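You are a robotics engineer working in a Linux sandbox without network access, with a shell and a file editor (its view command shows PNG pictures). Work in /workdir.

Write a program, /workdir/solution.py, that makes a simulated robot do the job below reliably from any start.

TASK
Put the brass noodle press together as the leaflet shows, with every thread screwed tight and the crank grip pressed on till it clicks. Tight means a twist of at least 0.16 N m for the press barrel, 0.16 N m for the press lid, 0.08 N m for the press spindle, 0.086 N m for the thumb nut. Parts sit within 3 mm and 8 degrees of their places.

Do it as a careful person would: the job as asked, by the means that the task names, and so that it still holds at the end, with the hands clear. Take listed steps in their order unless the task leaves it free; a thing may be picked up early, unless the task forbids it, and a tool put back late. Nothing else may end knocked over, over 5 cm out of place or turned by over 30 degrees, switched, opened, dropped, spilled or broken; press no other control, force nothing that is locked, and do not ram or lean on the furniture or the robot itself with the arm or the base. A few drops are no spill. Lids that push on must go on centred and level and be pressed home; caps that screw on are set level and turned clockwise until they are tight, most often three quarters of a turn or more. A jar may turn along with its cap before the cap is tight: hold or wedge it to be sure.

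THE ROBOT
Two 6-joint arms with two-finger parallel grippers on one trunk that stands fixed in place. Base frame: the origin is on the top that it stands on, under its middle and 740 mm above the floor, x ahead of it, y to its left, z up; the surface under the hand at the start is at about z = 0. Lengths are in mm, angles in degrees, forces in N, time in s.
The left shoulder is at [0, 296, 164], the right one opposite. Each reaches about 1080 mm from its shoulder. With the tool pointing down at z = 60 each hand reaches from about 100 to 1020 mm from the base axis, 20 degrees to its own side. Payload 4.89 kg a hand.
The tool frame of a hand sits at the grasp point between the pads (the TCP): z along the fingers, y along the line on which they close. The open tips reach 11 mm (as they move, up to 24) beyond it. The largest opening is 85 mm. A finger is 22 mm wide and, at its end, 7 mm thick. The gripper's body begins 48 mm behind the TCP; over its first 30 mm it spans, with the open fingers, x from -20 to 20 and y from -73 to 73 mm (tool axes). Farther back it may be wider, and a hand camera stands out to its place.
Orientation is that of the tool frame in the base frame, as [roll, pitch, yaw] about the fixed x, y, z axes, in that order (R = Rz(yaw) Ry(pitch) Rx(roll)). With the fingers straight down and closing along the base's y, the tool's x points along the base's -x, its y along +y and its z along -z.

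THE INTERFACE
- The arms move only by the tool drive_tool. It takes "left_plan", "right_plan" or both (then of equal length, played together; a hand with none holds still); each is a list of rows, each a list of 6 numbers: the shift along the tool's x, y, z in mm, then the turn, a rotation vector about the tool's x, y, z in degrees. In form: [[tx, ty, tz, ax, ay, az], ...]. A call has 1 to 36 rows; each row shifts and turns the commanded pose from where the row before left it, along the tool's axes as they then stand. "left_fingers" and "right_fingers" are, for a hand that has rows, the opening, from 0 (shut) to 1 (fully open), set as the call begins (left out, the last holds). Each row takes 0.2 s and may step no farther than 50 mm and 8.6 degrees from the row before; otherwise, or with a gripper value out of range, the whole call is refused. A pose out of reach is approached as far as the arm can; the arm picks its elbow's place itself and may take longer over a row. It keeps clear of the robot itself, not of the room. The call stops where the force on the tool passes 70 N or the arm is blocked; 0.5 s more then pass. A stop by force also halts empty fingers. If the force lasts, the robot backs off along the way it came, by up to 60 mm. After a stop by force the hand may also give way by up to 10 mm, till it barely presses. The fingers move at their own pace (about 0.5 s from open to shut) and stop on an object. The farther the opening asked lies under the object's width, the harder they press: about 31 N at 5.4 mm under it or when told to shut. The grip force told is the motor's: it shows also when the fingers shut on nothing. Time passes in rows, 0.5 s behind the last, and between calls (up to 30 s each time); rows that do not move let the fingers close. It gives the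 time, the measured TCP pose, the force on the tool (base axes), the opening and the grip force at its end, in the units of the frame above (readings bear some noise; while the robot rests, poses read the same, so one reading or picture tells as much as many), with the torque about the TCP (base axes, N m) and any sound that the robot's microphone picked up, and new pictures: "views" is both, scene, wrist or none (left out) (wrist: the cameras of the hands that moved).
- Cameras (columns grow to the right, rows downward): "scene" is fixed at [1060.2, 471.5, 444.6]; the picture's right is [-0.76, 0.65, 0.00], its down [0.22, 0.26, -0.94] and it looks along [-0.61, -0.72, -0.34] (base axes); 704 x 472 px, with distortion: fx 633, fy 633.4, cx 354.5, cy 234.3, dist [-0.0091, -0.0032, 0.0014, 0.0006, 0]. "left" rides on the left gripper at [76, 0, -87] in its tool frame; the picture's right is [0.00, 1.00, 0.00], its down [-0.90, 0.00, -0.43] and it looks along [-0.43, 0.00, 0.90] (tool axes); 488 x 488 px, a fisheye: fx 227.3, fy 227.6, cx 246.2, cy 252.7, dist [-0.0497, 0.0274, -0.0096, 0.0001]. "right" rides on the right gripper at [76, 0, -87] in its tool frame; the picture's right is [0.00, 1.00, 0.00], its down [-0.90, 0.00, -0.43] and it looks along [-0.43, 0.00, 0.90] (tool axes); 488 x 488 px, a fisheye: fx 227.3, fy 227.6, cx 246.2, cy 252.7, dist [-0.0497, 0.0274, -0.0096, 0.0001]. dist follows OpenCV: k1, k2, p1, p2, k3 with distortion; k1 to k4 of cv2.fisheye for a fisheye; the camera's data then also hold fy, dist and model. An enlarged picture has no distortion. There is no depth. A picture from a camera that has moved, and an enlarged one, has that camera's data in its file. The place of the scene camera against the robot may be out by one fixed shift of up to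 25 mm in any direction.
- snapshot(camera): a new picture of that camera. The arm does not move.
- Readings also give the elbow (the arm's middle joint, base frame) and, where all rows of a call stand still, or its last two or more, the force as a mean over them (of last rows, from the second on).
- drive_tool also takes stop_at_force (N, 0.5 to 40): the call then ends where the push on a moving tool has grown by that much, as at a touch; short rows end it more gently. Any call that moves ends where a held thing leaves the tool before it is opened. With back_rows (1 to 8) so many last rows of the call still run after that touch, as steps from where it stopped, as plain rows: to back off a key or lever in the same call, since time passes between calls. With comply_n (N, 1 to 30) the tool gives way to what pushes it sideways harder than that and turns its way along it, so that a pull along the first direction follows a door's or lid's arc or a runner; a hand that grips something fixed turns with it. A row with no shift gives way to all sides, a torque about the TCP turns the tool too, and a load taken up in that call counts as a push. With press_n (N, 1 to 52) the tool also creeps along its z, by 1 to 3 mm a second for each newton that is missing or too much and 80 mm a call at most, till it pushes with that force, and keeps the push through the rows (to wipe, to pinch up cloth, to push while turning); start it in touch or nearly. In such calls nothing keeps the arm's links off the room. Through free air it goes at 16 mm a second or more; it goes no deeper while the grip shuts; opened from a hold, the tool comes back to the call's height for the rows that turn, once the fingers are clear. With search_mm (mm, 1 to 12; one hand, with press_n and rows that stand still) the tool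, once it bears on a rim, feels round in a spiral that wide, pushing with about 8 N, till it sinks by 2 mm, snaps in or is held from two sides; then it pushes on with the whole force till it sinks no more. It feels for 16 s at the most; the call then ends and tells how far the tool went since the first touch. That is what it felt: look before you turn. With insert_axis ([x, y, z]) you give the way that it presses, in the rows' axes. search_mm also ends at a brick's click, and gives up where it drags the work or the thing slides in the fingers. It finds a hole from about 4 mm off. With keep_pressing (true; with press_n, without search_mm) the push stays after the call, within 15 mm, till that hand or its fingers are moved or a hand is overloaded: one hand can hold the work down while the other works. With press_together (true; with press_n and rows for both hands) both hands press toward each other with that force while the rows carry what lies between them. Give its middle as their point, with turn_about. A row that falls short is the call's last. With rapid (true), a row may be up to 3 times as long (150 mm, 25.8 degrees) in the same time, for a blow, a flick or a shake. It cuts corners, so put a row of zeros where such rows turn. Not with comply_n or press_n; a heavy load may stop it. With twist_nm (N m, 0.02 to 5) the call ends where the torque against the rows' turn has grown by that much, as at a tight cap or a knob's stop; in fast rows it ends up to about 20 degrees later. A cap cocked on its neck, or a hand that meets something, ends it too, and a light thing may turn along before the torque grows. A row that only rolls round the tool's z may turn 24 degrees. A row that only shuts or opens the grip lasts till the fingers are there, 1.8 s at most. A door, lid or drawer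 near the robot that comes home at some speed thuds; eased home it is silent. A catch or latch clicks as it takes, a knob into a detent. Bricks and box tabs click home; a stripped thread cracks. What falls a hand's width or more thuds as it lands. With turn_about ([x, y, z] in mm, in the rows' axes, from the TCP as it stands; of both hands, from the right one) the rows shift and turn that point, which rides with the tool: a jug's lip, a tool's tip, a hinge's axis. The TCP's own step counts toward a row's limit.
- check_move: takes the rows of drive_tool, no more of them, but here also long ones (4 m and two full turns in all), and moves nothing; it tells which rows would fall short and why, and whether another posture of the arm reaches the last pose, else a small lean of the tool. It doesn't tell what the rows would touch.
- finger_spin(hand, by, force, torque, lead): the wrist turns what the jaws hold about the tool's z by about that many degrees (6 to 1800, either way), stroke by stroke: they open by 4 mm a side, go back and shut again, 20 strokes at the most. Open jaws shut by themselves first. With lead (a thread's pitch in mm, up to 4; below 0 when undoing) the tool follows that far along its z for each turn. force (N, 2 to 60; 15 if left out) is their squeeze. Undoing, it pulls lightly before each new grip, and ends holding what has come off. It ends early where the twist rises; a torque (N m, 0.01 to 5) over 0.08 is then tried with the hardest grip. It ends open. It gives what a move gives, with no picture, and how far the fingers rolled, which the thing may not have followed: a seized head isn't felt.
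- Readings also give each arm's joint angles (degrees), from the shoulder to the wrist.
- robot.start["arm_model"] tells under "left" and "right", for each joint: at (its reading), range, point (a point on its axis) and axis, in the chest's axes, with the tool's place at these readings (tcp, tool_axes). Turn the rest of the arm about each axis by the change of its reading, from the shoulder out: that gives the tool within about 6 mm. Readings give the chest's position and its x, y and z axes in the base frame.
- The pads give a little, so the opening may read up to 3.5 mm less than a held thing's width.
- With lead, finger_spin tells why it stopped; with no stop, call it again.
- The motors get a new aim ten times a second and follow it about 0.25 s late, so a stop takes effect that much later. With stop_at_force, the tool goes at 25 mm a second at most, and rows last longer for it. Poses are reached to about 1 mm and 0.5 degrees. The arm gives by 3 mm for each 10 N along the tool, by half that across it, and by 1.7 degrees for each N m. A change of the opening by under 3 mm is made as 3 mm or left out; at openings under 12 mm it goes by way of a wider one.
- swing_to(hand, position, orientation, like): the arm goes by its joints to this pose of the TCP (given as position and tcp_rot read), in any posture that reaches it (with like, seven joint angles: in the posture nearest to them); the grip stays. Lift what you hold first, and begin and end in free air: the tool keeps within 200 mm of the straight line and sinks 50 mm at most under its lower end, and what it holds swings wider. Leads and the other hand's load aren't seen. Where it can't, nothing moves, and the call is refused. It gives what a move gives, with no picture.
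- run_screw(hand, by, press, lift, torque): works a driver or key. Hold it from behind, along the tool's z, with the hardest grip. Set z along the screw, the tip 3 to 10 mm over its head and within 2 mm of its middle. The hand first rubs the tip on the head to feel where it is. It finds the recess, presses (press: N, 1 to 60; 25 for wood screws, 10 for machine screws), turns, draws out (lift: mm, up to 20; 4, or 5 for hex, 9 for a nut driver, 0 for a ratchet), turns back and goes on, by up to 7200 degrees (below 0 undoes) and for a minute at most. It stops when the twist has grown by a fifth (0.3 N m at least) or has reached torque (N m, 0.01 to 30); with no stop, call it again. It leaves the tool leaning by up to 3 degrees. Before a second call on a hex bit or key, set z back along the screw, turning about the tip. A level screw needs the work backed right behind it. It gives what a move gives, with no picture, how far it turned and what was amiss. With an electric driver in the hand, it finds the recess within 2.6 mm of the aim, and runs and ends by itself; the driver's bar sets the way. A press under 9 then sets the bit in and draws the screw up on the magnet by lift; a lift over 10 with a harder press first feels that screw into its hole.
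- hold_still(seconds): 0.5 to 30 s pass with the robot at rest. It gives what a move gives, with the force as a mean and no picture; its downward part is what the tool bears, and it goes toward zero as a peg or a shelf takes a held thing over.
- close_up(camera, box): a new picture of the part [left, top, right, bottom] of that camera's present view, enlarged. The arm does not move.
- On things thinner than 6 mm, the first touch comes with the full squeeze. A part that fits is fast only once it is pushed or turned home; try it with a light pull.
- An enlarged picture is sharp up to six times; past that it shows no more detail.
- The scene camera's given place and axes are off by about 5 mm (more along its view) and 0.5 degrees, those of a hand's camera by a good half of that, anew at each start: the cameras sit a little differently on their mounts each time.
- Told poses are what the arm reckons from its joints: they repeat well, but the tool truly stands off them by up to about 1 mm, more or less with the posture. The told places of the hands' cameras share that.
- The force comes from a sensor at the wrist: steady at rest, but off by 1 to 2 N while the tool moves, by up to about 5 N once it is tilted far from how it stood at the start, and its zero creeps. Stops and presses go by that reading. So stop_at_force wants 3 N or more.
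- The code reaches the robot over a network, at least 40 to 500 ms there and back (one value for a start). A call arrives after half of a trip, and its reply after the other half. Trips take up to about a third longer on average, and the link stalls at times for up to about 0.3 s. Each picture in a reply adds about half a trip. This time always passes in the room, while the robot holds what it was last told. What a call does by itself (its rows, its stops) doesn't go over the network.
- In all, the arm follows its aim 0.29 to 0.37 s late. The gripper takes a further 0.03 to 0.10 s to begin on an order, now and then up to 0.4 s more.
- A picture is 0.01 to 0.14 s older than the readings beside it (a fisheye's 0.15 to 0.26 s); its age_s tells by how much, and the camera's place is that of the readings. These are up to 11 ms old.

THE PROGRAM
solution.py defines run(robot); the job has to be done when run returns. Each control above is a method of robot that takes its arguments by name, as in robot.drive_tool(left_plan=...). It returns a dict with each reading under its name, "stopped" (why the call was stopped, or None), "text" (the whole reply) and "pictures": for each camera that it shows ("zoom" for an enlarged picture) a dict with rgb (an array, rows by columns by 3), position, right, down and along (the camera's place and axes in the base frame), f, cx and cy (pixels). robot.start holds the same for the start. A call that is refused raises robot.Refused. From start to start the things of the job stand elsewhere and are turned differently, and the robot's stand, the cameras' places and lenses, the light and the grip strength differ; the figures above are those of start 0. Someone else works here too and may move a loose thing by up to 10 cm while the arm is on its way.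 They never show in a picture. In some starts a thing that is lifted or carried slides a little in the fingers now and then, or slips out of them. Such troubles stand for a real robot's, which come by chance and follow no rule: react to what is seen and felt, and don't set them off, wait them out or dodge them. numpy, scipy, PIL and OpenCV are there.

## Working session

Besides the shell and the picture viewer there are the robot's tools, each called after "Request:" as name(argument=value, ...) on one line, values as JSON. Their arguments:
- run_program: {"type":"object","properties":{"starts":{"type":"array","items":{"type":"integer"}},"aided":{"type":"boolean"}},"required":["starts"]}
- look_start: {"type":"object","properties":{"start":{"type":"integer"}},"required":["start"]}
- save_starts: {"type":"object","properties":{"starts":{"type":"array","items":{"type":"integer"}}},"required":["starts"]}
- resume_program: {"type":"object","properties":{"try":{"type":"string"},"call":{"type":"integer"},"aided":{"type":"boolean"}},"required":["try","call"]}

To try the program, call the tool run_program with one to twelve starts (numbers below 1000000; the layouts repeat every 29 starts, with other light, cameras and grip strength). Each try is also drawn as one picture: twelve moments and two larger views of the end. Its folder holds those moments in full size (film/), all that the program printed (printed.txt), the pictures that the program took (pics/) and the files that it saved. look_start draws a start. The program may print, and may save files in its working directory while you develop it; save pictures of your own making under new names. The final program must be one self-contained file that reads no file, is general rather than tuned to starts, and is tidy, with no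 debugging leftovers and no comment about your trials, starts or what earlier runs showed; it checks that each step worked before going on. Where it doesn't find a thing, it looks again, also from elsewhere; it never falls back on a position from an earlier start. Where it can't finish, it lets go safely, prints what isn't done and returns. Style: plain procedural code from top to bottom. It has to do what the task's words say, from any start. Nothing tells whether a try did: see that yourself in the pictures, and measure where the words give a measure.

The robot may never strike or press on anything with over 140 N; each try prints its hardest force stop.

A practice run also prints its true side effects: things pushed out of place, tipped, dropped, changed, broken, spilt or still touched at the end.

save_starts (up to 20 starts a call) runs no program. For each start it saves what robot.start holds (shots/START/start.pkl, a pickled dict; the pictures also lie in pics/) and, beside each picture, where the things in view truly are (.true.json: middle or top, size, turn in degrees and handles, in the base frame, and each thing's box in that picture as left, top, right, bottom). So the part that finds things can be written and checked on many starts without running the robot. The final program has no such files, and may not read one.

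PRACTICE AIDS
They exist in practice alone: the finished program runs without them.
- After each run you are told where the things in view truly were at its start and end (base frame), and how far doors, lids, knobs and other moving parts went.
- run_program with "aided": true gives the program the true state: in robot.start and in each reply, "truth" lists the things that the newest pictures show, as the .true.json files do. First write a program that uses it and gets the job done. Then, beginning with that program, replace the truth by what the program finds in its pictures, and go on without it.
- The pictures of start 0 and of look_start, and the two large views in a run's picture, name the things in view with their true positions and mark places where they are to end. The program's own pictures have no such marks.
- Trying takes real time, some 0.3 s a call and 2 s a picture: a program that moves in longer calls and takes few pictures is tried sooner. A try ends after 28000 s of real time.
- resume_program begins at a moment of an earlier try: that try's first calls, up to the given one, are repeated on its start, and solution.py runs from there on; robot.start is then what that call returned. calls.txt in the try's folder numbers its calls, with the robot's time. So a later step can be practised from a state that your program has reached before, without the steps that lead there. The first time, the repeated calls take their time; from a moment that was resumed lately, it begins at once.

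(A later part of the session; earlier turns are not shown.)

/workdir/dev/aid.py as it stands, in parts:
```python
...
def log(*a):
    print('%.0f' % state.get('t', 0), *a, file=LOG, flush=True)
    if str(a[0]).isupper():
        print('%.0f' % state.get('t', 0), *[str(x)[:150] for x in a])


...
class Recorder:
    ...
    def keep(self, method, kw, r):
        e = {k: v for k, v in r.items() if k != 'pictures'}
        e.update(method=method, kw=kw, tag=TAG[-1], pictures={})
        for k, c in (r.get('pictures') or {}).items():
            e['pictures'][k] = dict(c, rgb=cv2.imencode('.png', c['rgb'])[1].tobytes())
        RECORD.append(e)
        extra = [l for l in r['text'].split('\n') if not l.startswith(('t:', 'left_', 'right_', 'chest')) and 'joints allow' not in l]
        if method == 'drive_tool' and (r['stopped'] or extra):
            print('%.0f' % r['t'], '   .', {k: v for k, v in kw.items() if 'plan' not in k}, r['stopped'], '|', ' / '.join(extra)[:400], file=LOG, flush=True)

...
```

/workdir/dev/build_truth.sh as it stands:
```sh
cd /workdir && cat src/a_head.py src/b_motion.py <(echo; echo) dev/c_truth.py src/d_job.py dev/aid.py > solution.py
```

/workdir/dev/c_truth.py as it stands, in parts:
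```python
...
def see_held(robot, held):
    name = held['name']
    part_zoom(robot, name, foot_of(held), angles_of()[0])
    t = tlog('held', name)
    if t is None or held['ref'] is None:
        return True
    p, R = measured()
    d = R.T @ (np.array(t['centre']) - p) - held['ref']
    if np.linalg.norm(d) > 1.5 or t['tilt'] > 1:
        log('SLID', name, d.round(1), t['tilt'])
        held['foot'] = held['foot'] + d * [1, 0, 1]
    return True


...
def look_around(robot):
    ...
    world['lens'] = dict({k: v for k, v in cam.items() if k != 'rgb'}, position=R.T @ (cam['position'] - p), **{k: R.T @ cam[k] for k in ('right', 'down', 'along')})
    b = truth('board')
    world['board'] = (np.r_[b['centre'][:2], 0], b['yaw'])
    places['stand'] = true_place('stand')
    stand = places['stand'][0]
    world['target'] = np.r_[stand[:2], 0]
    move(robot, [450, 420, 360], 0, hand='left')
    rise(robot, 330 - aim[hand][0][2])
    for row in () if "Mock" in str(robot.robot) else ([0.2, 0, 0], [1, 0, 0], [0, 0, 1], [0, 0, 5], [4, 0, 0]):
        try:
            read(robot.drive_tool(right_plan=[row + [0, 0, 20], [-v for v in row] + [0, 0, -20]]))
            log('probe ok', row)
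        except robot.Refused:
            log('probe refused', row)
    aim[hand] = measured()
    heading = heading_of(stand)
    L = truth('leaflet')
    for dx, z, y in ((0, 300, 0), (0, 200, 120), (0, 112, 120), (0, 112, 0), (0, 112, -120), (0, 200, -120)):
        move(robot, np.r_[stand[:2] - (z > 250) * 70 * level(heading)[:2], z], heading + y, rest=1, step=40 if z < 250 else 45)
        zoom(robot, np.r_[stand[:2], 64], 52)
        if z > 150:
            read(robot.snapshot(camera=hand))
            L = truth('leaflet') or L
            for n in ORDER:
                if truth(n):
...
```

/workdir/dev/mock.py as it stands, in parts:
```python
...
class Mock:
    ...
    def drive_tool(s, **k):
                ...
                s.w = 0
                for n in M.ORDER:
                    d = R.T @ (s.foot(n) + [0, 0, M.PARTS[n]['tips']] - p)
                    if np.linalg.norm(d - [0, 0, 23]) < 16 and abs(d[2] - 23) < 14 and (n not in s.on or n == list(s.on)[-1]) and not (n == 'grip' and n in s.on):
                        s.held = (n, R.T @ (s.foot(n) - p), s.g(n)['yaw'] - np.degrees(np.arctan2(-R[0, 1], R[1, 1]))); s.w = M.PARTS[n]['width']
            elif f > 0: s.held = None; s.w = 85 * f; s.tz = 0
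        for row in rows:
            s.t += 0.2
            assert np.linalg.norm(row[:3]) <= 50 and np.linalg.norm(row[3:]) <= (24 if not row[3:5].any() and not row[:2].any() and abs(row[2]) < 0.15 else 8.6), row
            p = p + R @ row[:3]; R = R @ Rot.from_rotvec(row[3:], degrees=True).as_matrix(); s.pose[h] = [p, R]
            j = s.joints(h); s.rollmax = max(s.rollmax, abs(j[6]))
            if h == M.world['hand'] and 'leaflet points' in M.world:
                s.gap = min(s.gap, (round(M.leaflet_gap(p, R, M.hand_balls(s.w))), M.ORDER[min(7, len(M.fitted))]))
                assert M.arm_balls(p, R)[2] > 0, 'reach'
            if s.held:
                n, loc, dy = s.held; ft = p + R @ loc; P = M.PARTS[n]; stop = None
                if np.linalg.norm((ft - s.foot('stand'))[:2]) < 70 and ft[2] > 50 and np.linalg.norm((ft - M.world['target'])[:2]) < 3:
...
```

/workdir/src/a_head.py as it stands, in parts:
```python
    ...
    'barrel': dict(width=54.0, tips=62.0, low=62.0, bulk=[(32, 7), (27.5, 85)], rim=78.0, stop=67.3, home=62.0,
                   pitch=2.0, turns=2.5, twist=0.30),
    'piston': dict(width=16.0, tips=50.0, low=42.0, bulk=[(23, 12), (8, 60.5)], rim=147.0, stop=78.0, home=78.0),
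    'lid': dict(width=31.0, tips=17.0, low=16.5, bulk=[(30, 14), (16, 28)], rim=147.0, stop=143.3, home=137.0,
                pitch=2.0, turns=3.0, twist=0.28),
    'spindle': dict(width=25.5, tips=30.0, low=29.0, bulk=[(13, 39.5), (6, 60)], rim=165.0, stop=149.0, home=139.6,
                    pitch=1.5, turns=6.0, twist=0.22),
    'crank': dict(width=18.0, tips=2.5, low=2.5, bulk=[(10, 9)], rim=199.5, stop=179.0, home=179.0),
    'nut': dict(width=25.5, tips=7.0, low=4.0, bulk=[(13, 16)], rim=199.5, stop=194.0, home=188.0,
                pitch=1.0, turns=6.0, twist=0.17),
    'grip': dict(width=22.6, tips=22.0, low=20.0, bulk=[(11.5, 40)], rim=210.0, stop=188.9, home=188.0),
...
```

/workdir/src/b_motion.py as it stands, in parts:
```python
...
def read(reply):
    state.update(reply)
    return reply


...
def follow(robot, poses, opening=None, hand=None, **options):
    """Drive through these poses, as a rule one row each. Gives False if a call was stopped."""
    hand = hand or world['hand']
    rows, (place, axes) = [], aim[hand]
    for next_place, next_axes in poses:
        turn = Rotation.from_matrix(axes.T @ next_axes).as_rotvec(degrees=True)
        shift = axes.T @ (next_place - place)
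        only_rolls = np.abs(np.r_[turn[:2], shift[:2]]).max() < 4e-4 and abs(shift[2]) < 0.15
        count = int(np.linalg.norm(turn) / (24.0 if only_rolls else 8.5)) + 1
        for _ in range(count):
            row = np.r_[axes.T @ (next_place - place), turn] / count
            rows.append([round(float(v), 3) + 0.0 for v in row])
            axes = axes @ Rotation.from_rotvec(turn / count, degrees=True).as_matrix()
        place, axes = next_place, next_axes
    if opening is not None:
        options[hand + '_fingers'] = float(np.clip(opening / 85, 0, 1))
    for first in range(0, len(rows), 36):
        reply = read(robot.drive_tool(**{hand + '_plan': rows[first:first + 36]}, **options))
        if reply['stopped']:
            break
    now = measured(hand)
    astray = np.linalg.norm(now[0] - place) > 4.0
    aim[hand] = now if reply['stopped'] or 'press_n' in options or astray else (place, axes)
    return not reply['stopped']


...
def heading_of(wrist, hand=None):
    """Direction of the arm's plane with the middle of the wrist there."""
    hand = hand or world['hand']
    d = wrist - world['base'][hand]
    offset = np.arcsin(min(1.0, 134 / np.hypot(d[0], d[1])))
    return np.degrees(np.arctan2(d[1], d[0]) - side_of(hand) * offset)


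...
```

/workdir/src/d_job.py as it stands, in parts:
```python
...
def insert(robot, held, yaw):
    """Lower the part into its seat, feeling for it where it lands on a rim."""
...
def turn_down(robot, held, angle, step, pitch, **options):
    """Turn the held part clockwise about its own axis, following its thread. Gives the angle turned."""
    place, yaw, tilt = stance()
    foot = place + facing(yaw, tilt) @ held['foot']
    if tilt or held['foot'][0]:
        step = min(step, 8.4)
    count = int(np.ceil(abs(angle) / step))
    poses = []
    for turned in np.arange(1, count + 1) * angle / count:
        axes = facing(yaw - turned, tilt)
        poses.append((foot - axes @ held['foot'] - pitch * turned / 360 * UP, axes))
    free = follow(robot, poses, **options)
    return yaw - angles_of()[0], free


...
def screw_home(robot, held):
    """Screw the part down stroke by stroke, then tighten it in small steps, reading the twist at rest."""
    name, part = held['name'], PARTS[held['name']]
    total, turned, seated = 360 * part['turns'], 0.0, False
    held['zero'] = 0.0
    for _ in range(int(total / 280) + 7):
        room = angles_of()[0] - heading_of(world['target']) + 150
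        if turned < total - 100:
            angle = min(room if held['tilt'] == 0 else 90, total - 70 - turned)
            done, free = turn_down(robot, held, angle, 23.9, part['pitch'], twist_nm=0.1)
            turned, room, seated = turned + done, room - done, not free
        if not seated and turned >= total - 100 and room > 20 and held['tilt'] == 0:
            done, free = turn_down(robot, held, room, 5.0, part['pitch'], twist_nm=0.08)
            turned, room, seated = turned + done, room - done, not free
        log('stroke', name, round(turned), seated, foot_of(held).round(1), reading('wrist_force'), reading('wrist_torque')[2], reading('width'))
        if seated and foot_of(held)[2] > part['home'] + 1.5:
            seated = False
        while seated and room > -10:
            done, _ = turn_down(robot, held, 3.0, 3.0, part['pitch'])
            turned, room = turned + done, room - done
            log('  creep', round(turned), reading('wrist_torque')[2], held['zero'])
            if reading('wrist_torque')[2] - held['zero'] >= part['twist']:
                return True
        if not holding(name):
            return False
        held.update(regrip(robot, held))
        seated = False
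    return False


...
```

```bash
cd /workdir && grep -v -E ' (look|between|held|taken) ' runs/016_start8/log.txt | cut -c1-230 | awk '/creep/{printf "%s:%s ", $3, $4; c=1; next} {if(c) print ""; c=0; print}' | head -90
```

```text
5 probe ok [0.2, 0, 0]
6 probe ok [1, 0, 0]
7 probe ok [0, 0, 1]
7 probe refused [0, 0, 5]
7 probe refused [4, 0, 0]
20 leaflet {'name': 'tambi press leaflet', 'centre': [257.0, -106.0, 133.0], 'size': [420.0, 193.0, 265.0], 'yaw': 90.0, 'tilt': 0, 'foot_top_z': [0.0, 265.0]}
43 in die [ 565.3 -160.2   62.1] [-0.7, -0.5, 3.7]
46 tight die True
51 fitted die true [565.0, -160.0, 70.0] yaw -153.0 tilt 0 [62.0, 78.0] in tool [-0.1 -0.2 53.3] w 85.3
63 SLID barrel [-1.7 -0.9 -0.3] 0
68    . {'stop_at_force': 4} stopped in row 13 (right hand): the force on the tool changed by as much as was asked; the commanded pose now lies on the row's line, as far along as the tool got | stopped in row 13 (right hand): the 
68 in barrel [ 565.1 -159.9   67.7] [-1.3, 0.0, -2.4]
76 stroke barrel 300 False [ 565.3 -160.4   66.4] [0.1, -0.5, -5.8] 0.01 52.8
86 stroke barrel 600 False [ 565.2 -161.1   64.6] [-1.3, -3.3, 0.8] 0.03 53.6
98    . {'twist_nm': 0.08} stopped in row 12 (right hand): the torque grew by the amount asked; the commanded pose is now the measured one | stopped in row 12 (right hand): the torque grew by the amount asked; the commanded pose i
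98 stroke barrel 882 True [ 565.5 -160.8   63.2] [-0.8, 0.3, 0.3] -0.16 54.1
885:0.19 888:0.22 891:0.26 894:0.29 897:0.29 900:0.3 903:0.5 
108 tight barrel True
113 fitted barrel true [565.0, -160.0, 105.0] yaw 17.0 tilt 0 [62.0, 147.0] in tool [ 0.2  0.7 86.9] w 85.3
135    . {'stop_at_force': 4} stopped in row 27 (right hand): the force on the tool changed by as much as was asked; the commanded pose now lies on the row's line, as far along as the tool got | stopped in row 27 (right hand): the
135 in piston [ 565.5 -160.3   78. ] [0.0, 0.0, 1.0]
138 tight piston True
143 fitted piston true [565.0, -160.0, 108.0] yaw 1.0 tilt 0 [78.0, 139.0] in tool [ 0.3  0.3 84.2] w 84.8
158 SLID lid [-2.2 -0.4  0.1] 0
162    . {'stop_at_force': 4} stopped in row 8 (right hand): the force on the tool changed by as much as was asked; the commanded pose now lies on the row's line, as far along as the tool got | stopped in row 8 (right hand): the f
162 in lid [ 564.6 -159.9  143.3] [-2.8, -0.2, -0.7]
170 stroke lid 300 False [ 564.9 -160.8  142. ] [-0.4, -0.9, -6.4] 0.03 32.0
180 stroke lid 600 False [ 565.8 -160.3  140.5] [0.0, 0.0, 0.9] 0.04 30.4
189 stroke lid 900 False [ 565.9 -160.2  138.9] [0.0, 0.3, 0.5] 0.03 31.7
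200    . {'twist_nm': 0.08} stopped in row 12 (right hand): the torque grew by the amount asked; the commanded pose is now the measured one | stopped in row 12 (right hand): the torque grew by the amount asked; the commanded pose 
200 stroke lid 1060 True [ 565.4 -160.3  138. ] [-0.1, 0.3, 0.3] -0.11 31.7
1063:0.22 1066:0.25 1069:0.28 1072:0.3 
206 tight lid True
211 fitted lid true [565.0, -160.0, 151.0] yaw 2.0 tilt 0 [137.0, 165.0] in tool [-0.4  0.1 58.4] w 85.3
226 SLID spindle [-1.6 -1.5  0.1] 1
231    . {'stop_at_force': 4} stopped in row 14 (right hand): the force on the tool changed by as much as was asked; the commanded pose now lies on the row's line, as far along as the tool got | stopped in row 14 (right hand): the
231 in spindle [ 565.3 -160.2  148.1] [-0.9, 1.3, 0.4]
239 stroke spindle 300 False [ 565.9 -160.   147.1] [0.5, -1.2, -5.8] 0.02 25.5
248 stroke spindle 600 False [ 565.  -160.1  145.9] [-0.6, 0.4, 0.3] 0.0 25.5
258 stroke spindle 900 False [ 565.5 -160.1  144.6] [-0.7, 0.0, 0.6] 0.02 25.5
267 stroke spindle 1200 False [ 565.6 -159.7  143.4] [0.1, 0.0, 0.0] 0.01 25.5
276 stroke spindle 1500 False [ 565.4 -160.   142.2] [-0.5, -0.1, 0.2] 0.02 25.5
286 stroke spindle 1800 False [ 565.2 -159.9  141. ] [-0.2, 0.3, 0.6] 0.02 25.5
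295 stroke spindle 2090 False [ 565.5 -160.1  139.7] [-0.5, -0.6, 0.4] 0.03 25.5
304    . {'twist_nm': 0.08} stopped in row 13 (right hand): the torque grew by the amount asked; the commanded pose is now the measured one | stopped in row 13 (right hand): the torque grew by the amount asked; the commanded pose 
304 stroke spindle 2149 True [ 565.6 -159.8  139.5] [-0.1, 0.3, 0.3] -0.12 26.0
2152:0.13 2155:0.16 2158:0.14 2161:0.24 
311 tight spindle True
315 fitted spindle true [565.0, -159.0, 170.0] yaw -53.0 tilt 0 [140.0, 199.0] in tool [ 0.5  0.2 74.9] w 85.3
333 in crank [ 565.5 -160.   178.6] [-0.1, 0.1, 2.7]
336 tight crank True
340 fitted crank true [545.0, -133.0, 192.0] yaw 127.0 tilt 7 [171.0, 213.0] in tool [ 30.6 -12.8  62.8] w 85.3
359    . {'stop_at_force': 4} stopped in row 9 (right hand): the force on the tool changed by as much as was asked; the commanded pose now lies on the row's line, as far along as the tool got | stopped in row 9 (right hand): the f
359 in nut [ 566.1 -159.8  193.7] [1.9, -0.5, 0.3]
367 stroke nut 300 False [ 565.6 -159.6  193. ] [2.4, -0.7, -3.0] 0.01 24.7
376 stroke nut 600 False [ 564.3 -160.6  192.6] [0.6, -3.3, 0.2] -0.01 26.0
386 stroke nut 900 False [ 564.8 -160.9  191.7] [1.3, -2.9, 2.1] -0.01 25.5
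396 stroke nut 1200 False [ 564.3 -161.4  191.2] [0.7, -2.4, 0.2] -0.01 24.7
406 stroke nut 1500 False [ 564.5 -160.9  190.2] [0.8, -3.4, 0.5] -0.01 25.5
416 stroke nut 1800 False [ 564.  -161.2  189.6] [1.4, -3.2, 1.0] 0.0 25.5
425 stroke nut 2090 False [ 564.5 -161.2  188.8] [-0.4, -3.3, 2.5] -0.01 24.7
438    . {'twist_nm': 0.08} stopped in row 23 (right hand): the torque grew by the amount asked; the commanded pose is now the measured one | stopped in row 23 (right hand): the torque grew by the amount asked; the commanded pose 
438 stroke nut 2200 True [ 565.5 -159.1  189. ] [2.1, 1.0, 0.1] -0.08 24.7
2203:0.07 2206:0.08 2209:0.12 2212:0.13 2215:0.17 
446 tight nut True
451 fitted nut true [565.0, -160.0, 196.0] yaw 111.0 tilt 0 [188.0, 204.0] in tool [-58.8  26.   58.5] w 85.3
451 fitted crank true [546.0, -135.0, 194.0] yaw 126.0 tilt 0 [179.0, 210.0] in tool [-29.9  13.6  60.6] w 85.3
462 SLID grip [-0.  -1.2 -0.1] 2
468    . {'stop_at_force': 4} stopped in row 16 (right hand): the force on the tool changed by as much as was asked; the commanded pose now lies on the row's line, as far along as the tool got | stopped in row 16 (right hand): the
468 in grip [ 527.  -108.4  189. ] [-0.3, -0.4, 1.4]
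475    . {'stop_at_force': 4} stopped in row 8 (right hand): the force on the tool changed by as much as was asked; the commanded pose now lies on the row's line, as far along as the tool got | stopped in row 8 (right hand): the f
478    . {'press_n': 27} None | heard: snap
479 tight grip True
484 fitted grip true [527.0, -109.0, 208.0] yaw 61.0 tilt 0 [188.0, 228.0] in tool [-0.9 -0.5 64.2] w 85.3
```

```bash
cd /workdir && python3 - <<'E'
s=open('src/b_motion.py').read()
s=s.replace("only_rolls = np.abs(np.r_[turn[:2], shift[:2]]).max() < 4e-4 and abs(shift[2]) < 0.15","only_rolls = np.abs(turn[:2]).max() < 4e-4 and np.linalg.norm(shift) < 0.95")
open('src/b_motion.py','w').write(s)
s=open('src/d_job.py').read()
s=s.replace("    if tilt or held['foot'][0]:\n","    if tilt or abs(held['foot'][0]) > 2:\n").replace("turn_down(robot, held, 3.0, 3.0,","turn_down(robot, held, 2.0, 2.0,")
open('src/d_job.py','w').write(s)
s=open('src/a_head.py').read()
s=s.replace("twist=0.30","twist=0.27").replace("twist=0.28","twist=0.27").replace("twist=0.22","twist=0.20").replace("twist=0.17","twist=0.16")
open('src/a_head.py','w').write(s)
s=open('dev/mock.py').read()
s=s.replace("not row[:2].any() and abs(row[2]) < 0.15","np.linalg.norm(row[:3]) <= 1")
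open('dev/mock.py','w').write(s)
s=open('dev/c_truth.py').read()
a=s.index('    for row in ()'); b=s.index("    heading = heading_of(stand)\n    L")
s=s[:a]+s[b:]
s=s.replace("""    if np.linalg.norm(d) > 1.5 or t['tilt'] > 1:""","""    if np.linalg.norm(d) > 2.8 or t['tilt'] > 2:""")
open('dev/c_truth.py','w').write(s)
s=open('dev/aid.py').read()
s=s.replace("r['stopped'], '|', ' / '.join(extra)[:400]","' / '.join(extra).replace('; the commanded pose now lies on the row\\'s line, as far along as the tool got', '').replace(' (right hand)', '')[:300]")
open('dev/aid.py','w').write(s)
E
bash dev/build_truth.sh; python3 dev/mock.py 12 2>&1 | cut -c1-200
```

```text
12 t 459 pics 68 fitted 8 leaflet gap (-1, 'piston') roll 155 cpu 7 fetch ['die', 'barrel', 'piston', 'piston', 'lid', 'spindle', 'crank', 'nut', 'grip']
```

Request:
run_program(starts=[1,2,4,5,7,10,12,13,18,19], aided=true)

```text
start 1: the program ran to its end; ended at 472 s after 294 calls; force stops 0; side effects: none; picture: runs/017_start1/film.png
truly, at the start (base frame, mm): noodle die middle [552.0, -29.0, 20.0], turned 73.0 degrees; press piston middle [567.0, -265.0, 42.0], turned 93.0 degrees; press crank middle [635.0, 31.0, 36.0], turned 90.0 degrees; press barrel middle [432.0, -442.0, 55.0], turned 79.0 degrees; press lid middle [569.0, -491.0, 26.0], turned 97.0 degrees; press spindle middle [620.0, -276.0, 42.0], turned -27.0 degrees; thumb nut middle [567.0, 50.0, 20.0], turned -69.0 degrees; crank grip middle [509.0, 42.0, 32.0], turned -95.0 degrees; press stand middle [565.0, -160.0, 40.0], turned 90.0 degrees; tambi press leaflet middle [228.0, -124.0, 133.0], turned 91.0 degrees; maize cup middle [280.0, -680.0, 168.0], turned -90.0 degrees; tambi press work board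 middle [555.0, -160.0, 20.0], turned 90.0 degrees
truly, at the end (base frame, mm): noodle die middle [565.0, -160.0, 70.0], turned 45.0 degrees; press piston middle [565.0, -159.0, 108.0], turned 104.0 degrees; press crank middle [587.0, -138.0, 194.0], turned 45.0 degrees; press barrel middle [565.0, -160.0, 105.0], turned 92.0 degrees; press lid middle [565.0, -160.0, 151.0], turned -81.0 degrees; press spindle middle [565.0, -160.0, 170.0], turned 136.0 degrees; thumb nut middle [565.0, -160.0, 196.0], turned 41.0 degrees; crank grip middle [610.0, -114.0, 208.0], turned -113.0 degrees; press stand middle [565.0, -160.0, 40.0], turned 89.0 degrees; tambi press work board middle [555.0, -160.0, 20.0], turned 90.0 degrees; tambi press leaflet middle [228.0, -124.0, 133.0], turned 91.0 degrees

start 2: the program ran to its end; ended at 487 s after 321 calls; force stops 0; side effects: none; picture: runs/017_start2/film.png
truly, at the start (base frame, mm): noodle die middle [644.0, -473.0, 20.0], turned -126.0 degrees; press piston middle [420.0, -206.0, 42.0], turned 69.0 degrees; press crank middle [635.0, 31.0, 36.0], turned 90.0 degrees; press barrel middle [421.0, -12.0, 55.0], turned 6.0 degrees; press lid middle [453.0, -111.0, 26.0], turned -106.0 degrees; press spindle middle [575.0, 210.0, 30.0], turned 39.0 degrees; thumb nut middle [535.0, 60.0, 20.0], turned 90.0 degrees; crank grip middle [509.0, 113.0, 32.0], turned -179.0 degrees; press stand middle [565.0, -160.0, 40.0], turned 90.0 degrees; tambi press work board middle [555.0, -160.0, 20.0], turned 90.0 degrees; tambi press leaflet middle [245.0, -108.0, 133.0], turned 89.0 degrees
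truly, at the end (base frame, mm): noodle die middle [565.0, -160.0, 70.0], turned -106.0 degrees; press piston middle [565.0, -160.0, 108.0], turned 70.0 degrees; press crank middle [576.0, -131.0, 194.0], turned 69.0 degrees; press barrel middle [565.0, -160.0, 105.0], turned -38.0 degrees; press lid middle [565.0, -160.0, 151.0], turned 42.0 degrees; press spindle middle [565.0, -160.0, 170.0], turned 160.0 degrees; thumb nut middle [565.0, -160.0, 196.0], turned 138.0 degrees; crank grip middle [587.0, -100.0, 208.0], turned 161.0 degrees; press stand middle [565.0, -160.0, 40.0], turned 90.0 degrees; tambi press work board middle [555.0, -160.0, 20.0], turned 90.0 degrees; tambi press leaflet middle [245.0, -108.0, 133.0], turned 89.0 degrees

start 4: the program ran to its end; ended at 552 s after 298 calls; force stops 0; side effects: none; picture: runs/017_start4/film.png
truly, at the start (base frame, mm): noodle die middle [618.0, -409.0, 20.0], turned -134.0 degrees; press piston middle [721.0, -377.0, 42.0], turned -5.0 degrees; press crank middle [635.0, 31.0, 36.0], turned 90.0 degrees; press barrel middle [560.0, -284.0, 55.0], turned -159.0 degrees; press lid middle [446.0, -365.0, 26.0], turned -8.0 degrees; press spindle middle [676.0, -126.0, 42.0], turned 88.0 degrees; thumb nut middle [532.0, 99.0, 20.0], turned -150.0 degrees; crank grip middle [574.0, 98.0, 32.0], turned 1.0 degrees; maize cup middle [280.0, -680.0, 168.0], turned -90.0 degrees; press stand middle [565.0, -160.0, 40.0], turned 90.0 degrees; tambi press work board middle [555.0, -160.0, 20.0], turned 90.0 degrees; tambi press leaflet middle [253.0, -131.0, 133.0], turned 86.0 degrees
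truly, at the end (base frame, mm): noodle die middle [565.0, -160.0, 70.0], turned -108.0 degrees; press piston middle [566.0, -159.0, 108.0], turned 11.0 degrees; press crank middle [559.0, -129.0, 194.0], turned 101.0 degrees; press barrel middle [565.0, -160.0, 105.0], turned -169.0 degrees; press lid middle [565.0, -160.0, 151.0], turned 170.0 degrees; press spindle middle [565.0, -160.0, 170.0], turned -79.0 degrees; thumb nut middle [565.0, -160.0, 196.0], turned -76.0 degrees; crank grip middle [553.0, -97.0, 208.0], turned 31.0 degrees; press stand middle [565.0, -160.0, 40.0], turned 90.0 degrees; tambi press work board middle [555.0, -160.0, 20.0], turned 90.0 degrees; tambi press leaflet middle [253.0, -131.0, 133.0], turned 86.0 degrees

start 5: the program ran to its end; ended at 504 s after 320 calls; force stops 0; side effects: none; picture: runs/017_start5/film.png
truly, at the start (base frame, mm): noodle die middle [641.0, -361.0, 20.0], turned 15.0 degrees; press piston middle [720.0, -417.0, 42.0], turned -173.0 degrees; press crank middle [635.0, 31.0, 36.0], turned 90.0 degrees; press barrel middle [405.0, -145.0, 55.0], turned 118.0 degrees; press lid middle [495.0, -464.0, 26.0], turned -163.0 degrees; press spindle middle [681.0, -26.0, 42.0], turned 38.0 degrees; thumb nut middle [578.0, 9.0, 20.0], turned -130.0 degrees; crank grip middle [499.0, 31.0, 32.0], turned 87.0 degrees; press stand middle [565.0, -160.0, 40.0], turned 90.0 degrees; tambi press work board middle [555.0, -160.0, 20.0], turned 90.0 degrees; tambi press leaflet middle [232.0, -191.0, 133.0], turned 88.0 degrees; maize cup middle [280.0, -680.0, 168.0], turned -90.0 degrees
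truly, at the end (base frame, mm): noodle die middle [565.0, -160.0, 70.0], turned 30.0 degrees; press piston middle [565.0, -160.0, 108.0], turned -150.0 degrees; press crank middle [566.0, -129.0, 194.0], turned 87.0 degrees; press barrel middle [565.0, -160.0, 105.0], turned 86.0 degrees; press lid middle [565.0, -160.0, 151.0], turned 24.0 degrees; press spindle middle [565.0, -160.0, 170.0], turned 178.0 degrees; thumb nut middle [565.0, -160.0, 196.0], turned -31.0 degrees; crank grip middle [568.0, -96.0, 208.0], turned 73.0 degrees; press stand middle [565.0, -160.0, 40.0], turned 90.0 degrees; tambi press work board middle [555.0, -160.0, 20.0], turned 90.0 degrees; tambi press leaflet middle [232.0, -191.0, 133.0], turned 88.0 degrees
34 LOST die stopped in row 3 (right hand): the held thing left the tool; the commanded pose is now the measured one ht_elbow: [224.8, -420.1, 556.0]
right joints allow a turn about the tool's z of: [170.0, -180.0]
chest position: [-0.1, 0.1, 163.9]
chest axes: [[1.0
37 SEARCH die true [622.0, -312.0, 20.0] yaw 14.0 tilt 0 [12.0, 28.0] in tool [-126.8 -151.3  270.6] w 85.1
250 SLID spindle [-0.1  0.   0.1] 4

start 7: the program ran to its end; ended at 562 s after 282 calls; force stops 0; side effects: none; picture: runs/017_start7/film.png
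truly, at the start (base frame, mm): noodle die middle [520.0, -334.0, 20.0], turned -18.0 degrees; press piston middle [703.0, -209.0, 42.0], turned -53.0 degrees; press crank middle [635.0, 31.0, 36.0], turned 90.0 degrees; press barrel middle [437.0, -412.0, 55.0], turned 94.0 degrees; press lid middle [697.0, -333.0, 26.0], turned 171.0 degrees; press spindle middle [649.0, 138.0, 42.0], turned 180.0 degrees; thumb nut middle [499.0, 102.0, 20.0], turned -21.0 degrees; crank grip middle [583.0, 19.0, 32.0], turned 123.0 degrees; press stand middle [565.0, -160.0, 40.0], turned 90.0 degrees; tambi press work board middle [555.0, -160.0, 20.0], turned 90.0 degrees
truly, at the end (base frame, mm): noodle die middle [566.0, -160.0, 70.0], turned 1.0 degrees; press piston middle [565.0, -160.0, 108.0], turned -47.0 degrees; press crank middle [546.0, -135.0, 194.0], turned 128.0 degrees; press barrel middle [565.0, -160.0, 105.0], turned 104.0 degrees; press lid middle [565.0, -160.0, 151.0], turned -13.0 degrees; press spindle middle [565.0, -160.0, 170.0], turned -51.0 degrees; thumb nut middle [565.0, -160.0, 196.0], turned 54.0 degrees; crank grip middle [526.0, -110.0, 208.0], turned 114.0 degrees; press stand middle [565.0, -160.0, 40.0], turned 90.0 degrees; tambi press work board middle [555.0, -160.0, 20.0], turned 90.0 degrees; tambi press leaflet middle [233.0, -154.0, 133.0], turned 91.0 degrees

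start 10: the program ran to its end; ended at 596 s after 309 calls; force stops 0; side effects: none; picture: runs/017_start10/film.png
truly, at the start (base frame, mm): noodle die middle [433.0, -559.0, 20.0], turned 159.0 degrees; press piston middle [484.0, -356.0, 42.0], turned -137.0 degrees; press crank middle [585.0, -19.0, 36.0], turned 90.0 degrees; press barrel middle [665.0, -365.0, 55.0], turned -51.0 degrees; press lid middle [374.0, -327.0, 26.0], turned -109.0 degrees; press spindle middle [509.0, 105.0, 42.0], turned -87.0 degrees; thumb nut middle [531.0, -34.0, 20.0], turned -171.0 degrees; crank grip middle [485.0, 51.0, 32.0], turned 5.0 degrees; tambi press leaflet middle [210.0, -163.0, 133.0], turned 93.0 degrees; press stand middle [515.0, -210.0, 40.0], turned 90.0 degrees; tambi press work board middle [505.0, -210.0, 20.0], turned 90.0 degrees
truly, at the end (base frame, mm): noodle die middle [515.0, -211.0, 70.0], turned 158.0 degrees; press piston middle [515.0, -210.0, 108.0], turned -118.0 degrees; press crank middle [501.0, -182.0, 194.0], turned 115.0 degrees; press barrel middle [515.0, -210.0, 105.0], turned -57.0 degrees; press lid middle [515.0, -210.0, 151.0], turned 65.0 degrees; press spindle middle [515.0, -210.0, 170.0], turned -154.0 degrees; thumb nut middle [515.0, -210.0, 196.0], turned -90.0 degrees; crank grip middle [487.0, -153.0, 208.0], turned -29.0 degrees; press stand middle [515.0, -210.0, 40.0], turned 90.0 degrees; tambi press work board middle [505.0, -210.0, 20.0], turned 90.0 degrees; tambi press leaflet middle [216.0, -165.0, 133.0], turned 95.0 degrees

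start 12: the program ran to its end; ended at 475 s after 302 calls; force stops 0; side effects: none; picture: runs/017_start12/film.png
truly, at the start (base frame, mm): noodle die middle [552.0, -184.0, 20.0], turned 46.0 degrees; press piston middle [785.0, -147.0, 42.0], turned 48.0 degrees; press crank middle [427.0, 118.0, 36.0], turned 135.0 degrees; press barrel middle [542.0, 97.0, 55.0], turned -103.0 degrees; press lid middle [689.0, -93.0, 26.0], turned 90.0 degrees; press spindle middle [350.0, -110.0, 42.0], turned -100.0 degrees; thumb nut middle [362.0, 64.0, 20.0], turned 177.0 degrees; crank grip middle [341.0, 13.0, 32.0], turned -165.0 degrees; tambi press leaflet middle [296.0, -326.0, 133.0], turned 130.0 degrees; press stand middle [513.0, -67.0, 40.0], turned 135.0 degrees; tambi press work board middle [506.0, -74.0, 20.0], turned 135.0 degrees
truly, at the end (base frame, mm): noodle die middle [513.0, -68.0, 70.0], turned 104.0 degrees; press piston middle [513.0, -68.0, 108.0], turned 65.0 degrees; press crank middle [495.0, -42.0, 194.0], turned 124.0 degrees; press barrel middle [513.0, -68.0, 105.0], turned -140.0 degrees; press lid middle [513.0, -68.0, 151.0], turned -107.0 degrees; press spindle middle [513.0, -68.0, 170.0], turned -55.0 degrees; thumb nut middle [513.0, -68.0, 196.0], turned -64.0 degrees; crank grip middle [477.0, -15.0, 208.0], turned 129.0 degrees; press stand middle [513.0, -68.0, 40.0], turned 135.0 degrees; tambi press work board middle [506.0, -74.0, 20.0], turned 135.0 degrees; tambi press leaflet middle [297.0, -325.0, 133.0], turned 130.0 degrees
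223 SLID spindle [-0.9  0.6 -0.2] 3
330 SLID crank [-0.3 -0.1  2.4] 4
453 SLID grip [-0.4 -1.2  0.1] 3

start 13: the program ran to its end; ended at 556 s after 318 calls; force stops 0; side effects: none; picture: runs/017_start13/film.png
truly, at the start (base frame, mm): noodle die middle [679.0, -235.0, 20.0], turned 16.0 degrees; press piston middle [565.0, -408.0, 42.0], turned 79.0 degrees; press crank middle [635.0, 31.0, 36.0], turned 90.0 degrees; press barrel middle [556.0, -489.0, 55.0], turned -110.0 degrees; press lid middle [416.0, -166.0, 26.0], turned 19.0 degrees; press spindle middle [456.0, 1.0, 42.0], turned 126.0 degrees; thumb nut middle [586.0, 30.0, 20.0], turned 11.0 degrees; crank grip middle [558.0, 103.0, 32.0], turned -36.0 degrees; press stand middle [565.0, -160.0, 40.0], turned 90.0 degrees; tambi press work board middle [555.0, -160.0, 20.0], turned 90.0 degrees; tambi press leaflet middle [222.0, -131.0, 133.0], turned 84.0 degrees; maize cup middle [280.0, -680.0, 168.0], turned -90.0 degrees
truly, at the end (base frame, mm): noodle die middle [565.0, -160.0, 70.0], turned 31.0 degrees; press piston middle [565.0, -159.0, 108.0], turned 96.0 degrees; press crank middle [580.0, -132.0, 194.0], turned 60.0 degrees; press barrel middle [565.0, -160.0, 105.0], turned -108.0 degrees; press lid middle [565.0, -160.0, 151.0], turned 172.0 degrees; press spindle middle [565.0, -160.0, 170.0], turned -29.0 degrees; thumb nut middle [565.0, -160.0, 196.0], turned 109.0 degrees; crank grip middle [596.0, -104.0, 208.0], turned 22.0 degrees; press stand middle [565.0, -160.0, 40.0], turned 90.0 degrees; tambi press work board middle [555.0, -160.0, 20.0], turned 90.0 degrees; tambi press leaflet middle [222.0, -131.0, 133.0], turned 84.0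 degrees

start 18: the program ran to its end; ended at 623 s after 318 calls; force stops 0; side effects: none; picture: runs/017_start18/film.png
truly, at the start (base frame, mm): noodle die middle [682.0, -112.0, 20.0], turned 39.0 degrees; press piston middle [387.0, -261.0, 42.0], turned -7.0 degrees; press crank middle [635.0, 31.0, 36.0], turned 90.0 degrees; press barrel middle [643.0, -365.0, 55.0], turned 146.0 degrees; press lid middle [603.0, -463.0, 26.0], turned -13.0 degrees; press spindle middle [616.0, 140.0, 42.0], turned -117.0 degrees; thumb nut middle [550.0, 99.0, 20.0], turned -92.0 degrees; crank grip middle [544.0, 9.0, 32.0], turned -165.0 degrees; press stand middle [565.0, -160.0, 40.0], turned 90.0 degrees; tambi press work board middle [555.0, -160.0, 20.0], turned 90.0 degrees; tambi press leaflet middle [211.0, -127.0, 133.0], turned 88.0 degrees
truly, at the end (base frame, mm): noodle die middle [565.0, -160.0, 70.0], turned 38.0 degrees; press piston middle [565.0, -160.0, 108.0], turned 6.0 degrees; press crank middle [561.0, -129.0, 194.0], turned 98.0 degrees; press barrel middle [565.0, -160.0, 105.0], turned 135.0 degrees; press lid middle [565.0, -160.0, 151.0], turned 168.0 degrees; press spindle middle [565.0, -160.0, 170.0], turned 9.0 degrees; thumb nut middle [565.0, -160.0, 196.0], turned -74.0 degrees; crank grip middle [556.0, -97.0, 208.0], turned -174.0 degrees; press stand middle [565.0, -160.0, 40.0], turned 90.0 degrees; tambi press work board middle [555.0, -160.0, 20.0], turned 90.0 degrees; tambi press leaflet middle [220.0, -129.0, 133.0], turned 90.0 degrees
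98 LOST barrel stopped in row 5 (right hand): the held thing left the tool; the commanded pose is now the measured one ght_elbow: [78.9, -413.0, 588.9]
right joints allow a turn about the tool's z of: [180.0, -170.0]
chest position: [0.1, -0.1, 164.1]
chest axes: [[1.0
101 SEARCH barrel true [526.0, -322.0, 55.0] yaw 142.0 tilt 0 [12.0, 97.0] in tool [ -31.  -161.9  234.6] w 85.1
184 SLID piston [ 0.7 -0.8  2.8] 1
320 SLID spindle [ 0.6 -0.5 -0.2] 4
442 SLID crank [ 0.2 -0.2  3.1] 4
478 SLID nut [ 0.4 -0.4  0.4] 3

start 19: the program ran to its end; ended at 505 s after 291 calls; force stops 0; side effects: none; picture: runs/017_start19/film.png
truly, at the start (base frame, mm): noodle die middle [700.0, -217.0, 20.0], turned -129.0 degrees; press piston middle [703.0, -366.0, 42.0], turned -164.0 degrees; press crank middle [635.0, 31.0, 36.0], turned 90.0 degrees; press barrel middle [447.0, -290.0, 55.0], turned 26.0 degrees; press lid middle [478.0, -441.0, 26.0], turned 128.0 degrees; press spindle middle [718.0, 32.0, 42.0], turned 77.0 degrees; thumb nut middle [543.0, 3.0, 20.0], turned 77.0 degrees; crank grip middle [545.0, 120.0, 32.0], turned 90.0 degrees; tambi press leaflet middle [258.0, -129.0, 133.0], turned 88.0 degrees; press stand middle [565.0, -160.0, 40.0], turned 90.0 degrees; tambi press work board middle [555.0, -160.0, 20.0], turned 90.0 degrees; maize cup middle [280.0, -680.0, 168.0], turned -90.0 degrees
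truly, at the end (base frame, mm): noodle die middle [565.0, -160.0, 70.0], turned -90.0 degrees; press piston middle [565.0, -160.0, 108.0], turned -144.0 degrees; press crank middle [557.0, -130.0, 194.0], turned 104.0 degrees; press barrel middle [565.0, -160.0, 105.0], turned 16.0 degrees; press lid middle [565.0, -160.0, 151.0], turned -46.0 degrees; press spindle middle [565.0, -160.0, 170.0], turned -75.0 degrees; thumb nut middle [565.0, -160.0, 196.0], turned 158.0 degrees; crank grip middle [549.0, -98.0, 208.0], turned 73.0 degrees; press stand middle [565.0, -160.0, 40.0], turned 90.0 degrees; tambi press work board middle [555.0, -160.0, 20.0], turned 90.0 degrees; tambi press leaflet middle [258.0, -129.0, 133.0], turned 88.0 degrees
217 SLID spindle [ 0.7 -0.6  0.1] 4
465 SLID grip [ 0.5 -0.5  0.2] 4
```

```bash
cd /workdir && cat > dev/rec.py <<'E'
import pickle, glob, numpy as np, cv2
def load(path):
    R = pickle.load(open(path + '/record.pkl', 'rb'))
    return R
def pic(e, key=None):
    c = dict(e['pictures'][key or list(e['pictures'])[0]])
    c['rgb'] = cv2.imdecode(np.frombuffer(c['rgb'], np.uint8), 1)
    return c
def tr(e, name):
    for t in e.get('truth') or []:
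        if t['name'].endswith(name): return t
RUNS = sorted(glob.glob('/workdir/runs/01[67]_start*'))
E
cat > /tmp/v.py <<'E'
import sys; sys.path.insert(0,'dev')
from rec import *
for r in RUNS:
    R=load(r); first={}
    for e in R:
        for t in e.get('truth') or []:
            first.setdefault(t['name'].split()[-1], t)
    seen=set()
    for e in R:
        if e['tag'].startswith(('see_loose','see_between')):
            n=e['tag'].split()[-1]; t=tr(e,n)
            if n not in seen and t and np.hypot(*(np.array(t['centre'])-first[n]['centre'])[:2])>2: print(r[-11:],'moved',e['tag'],first[n]['centre'],t['centre'])
            if t is None: print(r[-11:], 'none', e['tag'])
            if e['tag'].startswith('see_between'): seen.add(n)
    for i,e in enumerate(R):
        if e['stopped'] and 'left the tool' in e['stopped']:
            for k in range(i-2,i+1): print(r[-11:],R[k]['t'],R[k]['method'],R[k]['right_position'],R[k]['right_width'],R[k]['right_gripper_force'],len(R[k]['kw'].get('right_plan',[])), [l for l in R[k]['text'].split('\n') if 'heard' in l])
    print(r[-11:],'grip',max(e['right_gripper_force'] for e in R), 'seat', [l.split()[3] for l in open(r+'/log.txt') if ' stroke ' in l and 'True' in l], 'searches', sum('search_mm' in e['kw'] for e in R), 'press7', sum(e['kw'].get('press_n')==7 for e in R), 'snap', any('snap' in e['text'] for e in R), 'heard', {l for e in R for l in e['text'].split('\n') if 'heard' in l})
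E
python3 /tmp/v.py
```

```text
/016_start3 moved see_loose die [402.0, -228.0, 20.0] [430.0, -281.0, 20.0]
/016_start3 moved see_loose die [402.0, -228.0, 20.0] [430.0, -281.0, 20.0]
/016_start3 moved see_between die [402.0, -228.0, 20.0] [430.0, -281.0, 20.0]Traceback (most recent call last):
  File "/tmp/v.py", line 18, in <module>
    print(r[-11:],'grip',max(e['right_gripper_force'] for e in R), 'seat', [l.split()[3] for l in open(r+'/log.txt') if ' stroke ' in l and 'True' in l], 'searches', sum('search_mm' in e['kw'] for e in R), 'press7', sum(e['kw'].get('press_n')==7 for e in R), 'snap', any('snap' in e['text'] for e in R), 'heard', {l for e in R for l in e['text'].split('\n') if 'heard' in l})
                         ~~~^^^^^^^^^^^^^^^^^^^^^^^^^^^^^^^^^^^^^
  File "/tmp/v.py", line 18, in <genexpr>
    print(r[-11:],'grip',max(e['right_gripper_force'] for e in R), 'seat', [l.split()[3] for l in open(r+'/log.txt') if ' stroke ' in l and 'True' in l], 'searches', sum('search_mm' in e['kw'] for e in R), 'press7', sum(e['kw'].get('press_n')==7 for e in R), 'snap', any('snap' in e['text'] for e in R), 'heard', {l for e in R for l in e['text'].split('\n') if 'heard' in l})
                             ~^^^^^^^^^^^^^^^^^^^^^^^
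KeyError: 'right_gripper_force'
```

```bash
cd /workdir && sed -i "s/max(e\['right_gripper_force'\] for e in R)/max(e.get('right_gripper_force',0) for e in R)/; s/if n not in seen and t and/if e['tag'].startswith('see_between') and n not in seen and t and/" /tmp/v.py && python3 /tmp/v.py; python3 - <<'E'
import sys; sys.path.insert(0,'/workdir/dev')
from rec import *
R=load(RUNS[0])
for e in R[:7]: print(e['method'], [k for k in e if k not in('kw','tag','method')])
E
```

```text
/016_start3 moved see_between die [402.0, -228.0, 20.0] [430.0, -281.0, 20.0]
/016_start3 grip 45.5 seat ['881', '1060', '2145', '2199'] searches 0 press7 1 snap True heard {'heard: snap'}
/016_start8 moved see_between piston [447.0, -321.0, 42.0] [535.0, -356.0, 42.0]
/016_start8 grip 34.5 seat ['882', '1060', '2149', '2200'] searches 0 press7 0 snap True heard {'heard: snap'}
/017_start1 grip 32.5 seat ['883', '1060', '2142', '2202'] searches 0 press7 1 snap True heard {'heard: snap'}
017_start10 grip 44.5 seat ['877', '1057', '2327', '2198'] searches 0 press7 0 snap True heard {'heard: snap'}
017_start12 grip 28.5 seat ['880', '1062', '2243', '2211'] searches 0 press7 2 snap True heard {'heard: snap'}
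017_start13 grip 28.4 seat ['880', '1057', '2140', '2205'] searches 0 press7 0 snap True heard {'heard: snap'}
017_start18 95.8 drive_tool [525.1, -320.0, 93.9] 53.6 41.1 1 []
start ['stopped', 'text', 't', 'left_position', 'left_tcp_rot', 'left_wrist_force', 'left_wrist_torque', 'left_width', 'left_gripper_force', 'left_joint angles', 'left_elbow', 'right_position', 'right_tcp_rot', 'right_wrist_force', 'right_wrist_torque', 'right_width', 'right_gripper_force', 'right_joint angles', 'right_elbow', 'chest position', 'chest axes', 'truth', 'arm_model', 'pictures']
drive_tool ['stopped', 'text', 't', 'left_position', 'left_tcp_rot', 'left_wrist_force', 'left_wrist_torque', 'left_width', 'left_gripper_force', 'left_joint angles', 'left_elbow', 'right_position', 'right_tcp_rot', 'right_wrist_force', 'right_wrist_torque', 'right_width', 'right_gripper_force', 'right_joint angles', 'right_elbow', "left joints allow a turn about the tool's z of", 'chest position', 'chest axes', 'truth', 'pictures']
drive_tool ['stopped', 'text', 't', 'left_position', 'left_tcp_rot', 'left_wrist_force', 'left_wrist_torque', 'left_width', 'left_gripper_force', 'left_joint angles', 'left_elbow', 'right_position', 'right_tcp_rot', 'right_wrist_force', 'right_wrist_torque', 'right_width', 'right_gripper_force', 'right_joint angles', 'right_elbow', "right joints allow a turn about the tool's z of", 'chest position', 'chest axes', 'truth', 'pictures']
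drive_tool ['stopped', 'text', 't', 'left_position', 'left_tcp_rot', 'left_wrist_force', 'left_wrist_torque', 'left_width', 'left_gripper_force', 'left_joint angles', 'left_elbow', 'right_position', 'right_tcp_rot', 'right_wrist_force', 'right_wrist_torque', 'right_width', 'right_gripper_force', 'right_joint angles', 'right_elbow', "right joints allow a turn about the tool's z of", 'chest position', 'chest axes', 'truth', 'pictures']
drive_tool ['stopped', 'text', 't', 'left_position', 'left_tcp_rot', 'left_wrist_force', 'left_wrist_torque', 'left_width', 'left_gripper_force', 'left_joint angles', 'left_elbow', 'right_position', 'right_tcp_rot', 'right_wrist_force', 'right_wrist_torque', 'right_width', 'right_gripper_force', 'right_joint angles', 'right_elbow', "right joints allow a turn about the tool's z of", 'chest position', 'chest axes', 'truth', 'pictures']
drive_tool ['stopped', 'text', 't', 'left_position', 'left_tcp_rot', 'left_wrist_force', 'left_wrist_torque', 'left_width', 'left_gripper_force', 'left_joint angles', 'left_elbow', 'right_position', 'right_tcp_rot', 'right_wrist_force', 'right_wrist_torque', 'right_width', 'right_gripper_force', 'right_joint angles', 'right_elbow', "right joints allow a turn about the tool's z of", 'chest position', 'chest axes', 'truth', 'pictures']
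drive_tool ['stopped', 'text', 't', 'left_position', 'left_tcp_rot', 'left_wrist_force', 'left_wrist_torque', 'left_width', 'left_gripper_force', 'left_joint angles', 'left_elbow', 'right_position', 'right_tcp_rot', 'right_wrist_force', 'right_wrist_torque', 'right_width', 'right_gripper_force', 'right_joint angles', 'right_elbow', "right joints allow a turn about the tool's z of", 'chest position', 'chest axes', 'truth', 'pictures']Traceback (most recent call last):
  File "/tmp/v.py", line 17, in <module>
    for k in range(i-2,i+1): print(r[-11:],R[k]['t'],R[k]['method'],R[k]['right_position'],R[k]['right_width'],R[k]['right_gripper_force'],len(R[k]['kw'].get('right_plan',[])), [l for l in R[k]['text'].split('\n') if 'heard' in l])
                                           ~~~~^^^^^
KeyError: 't'
```

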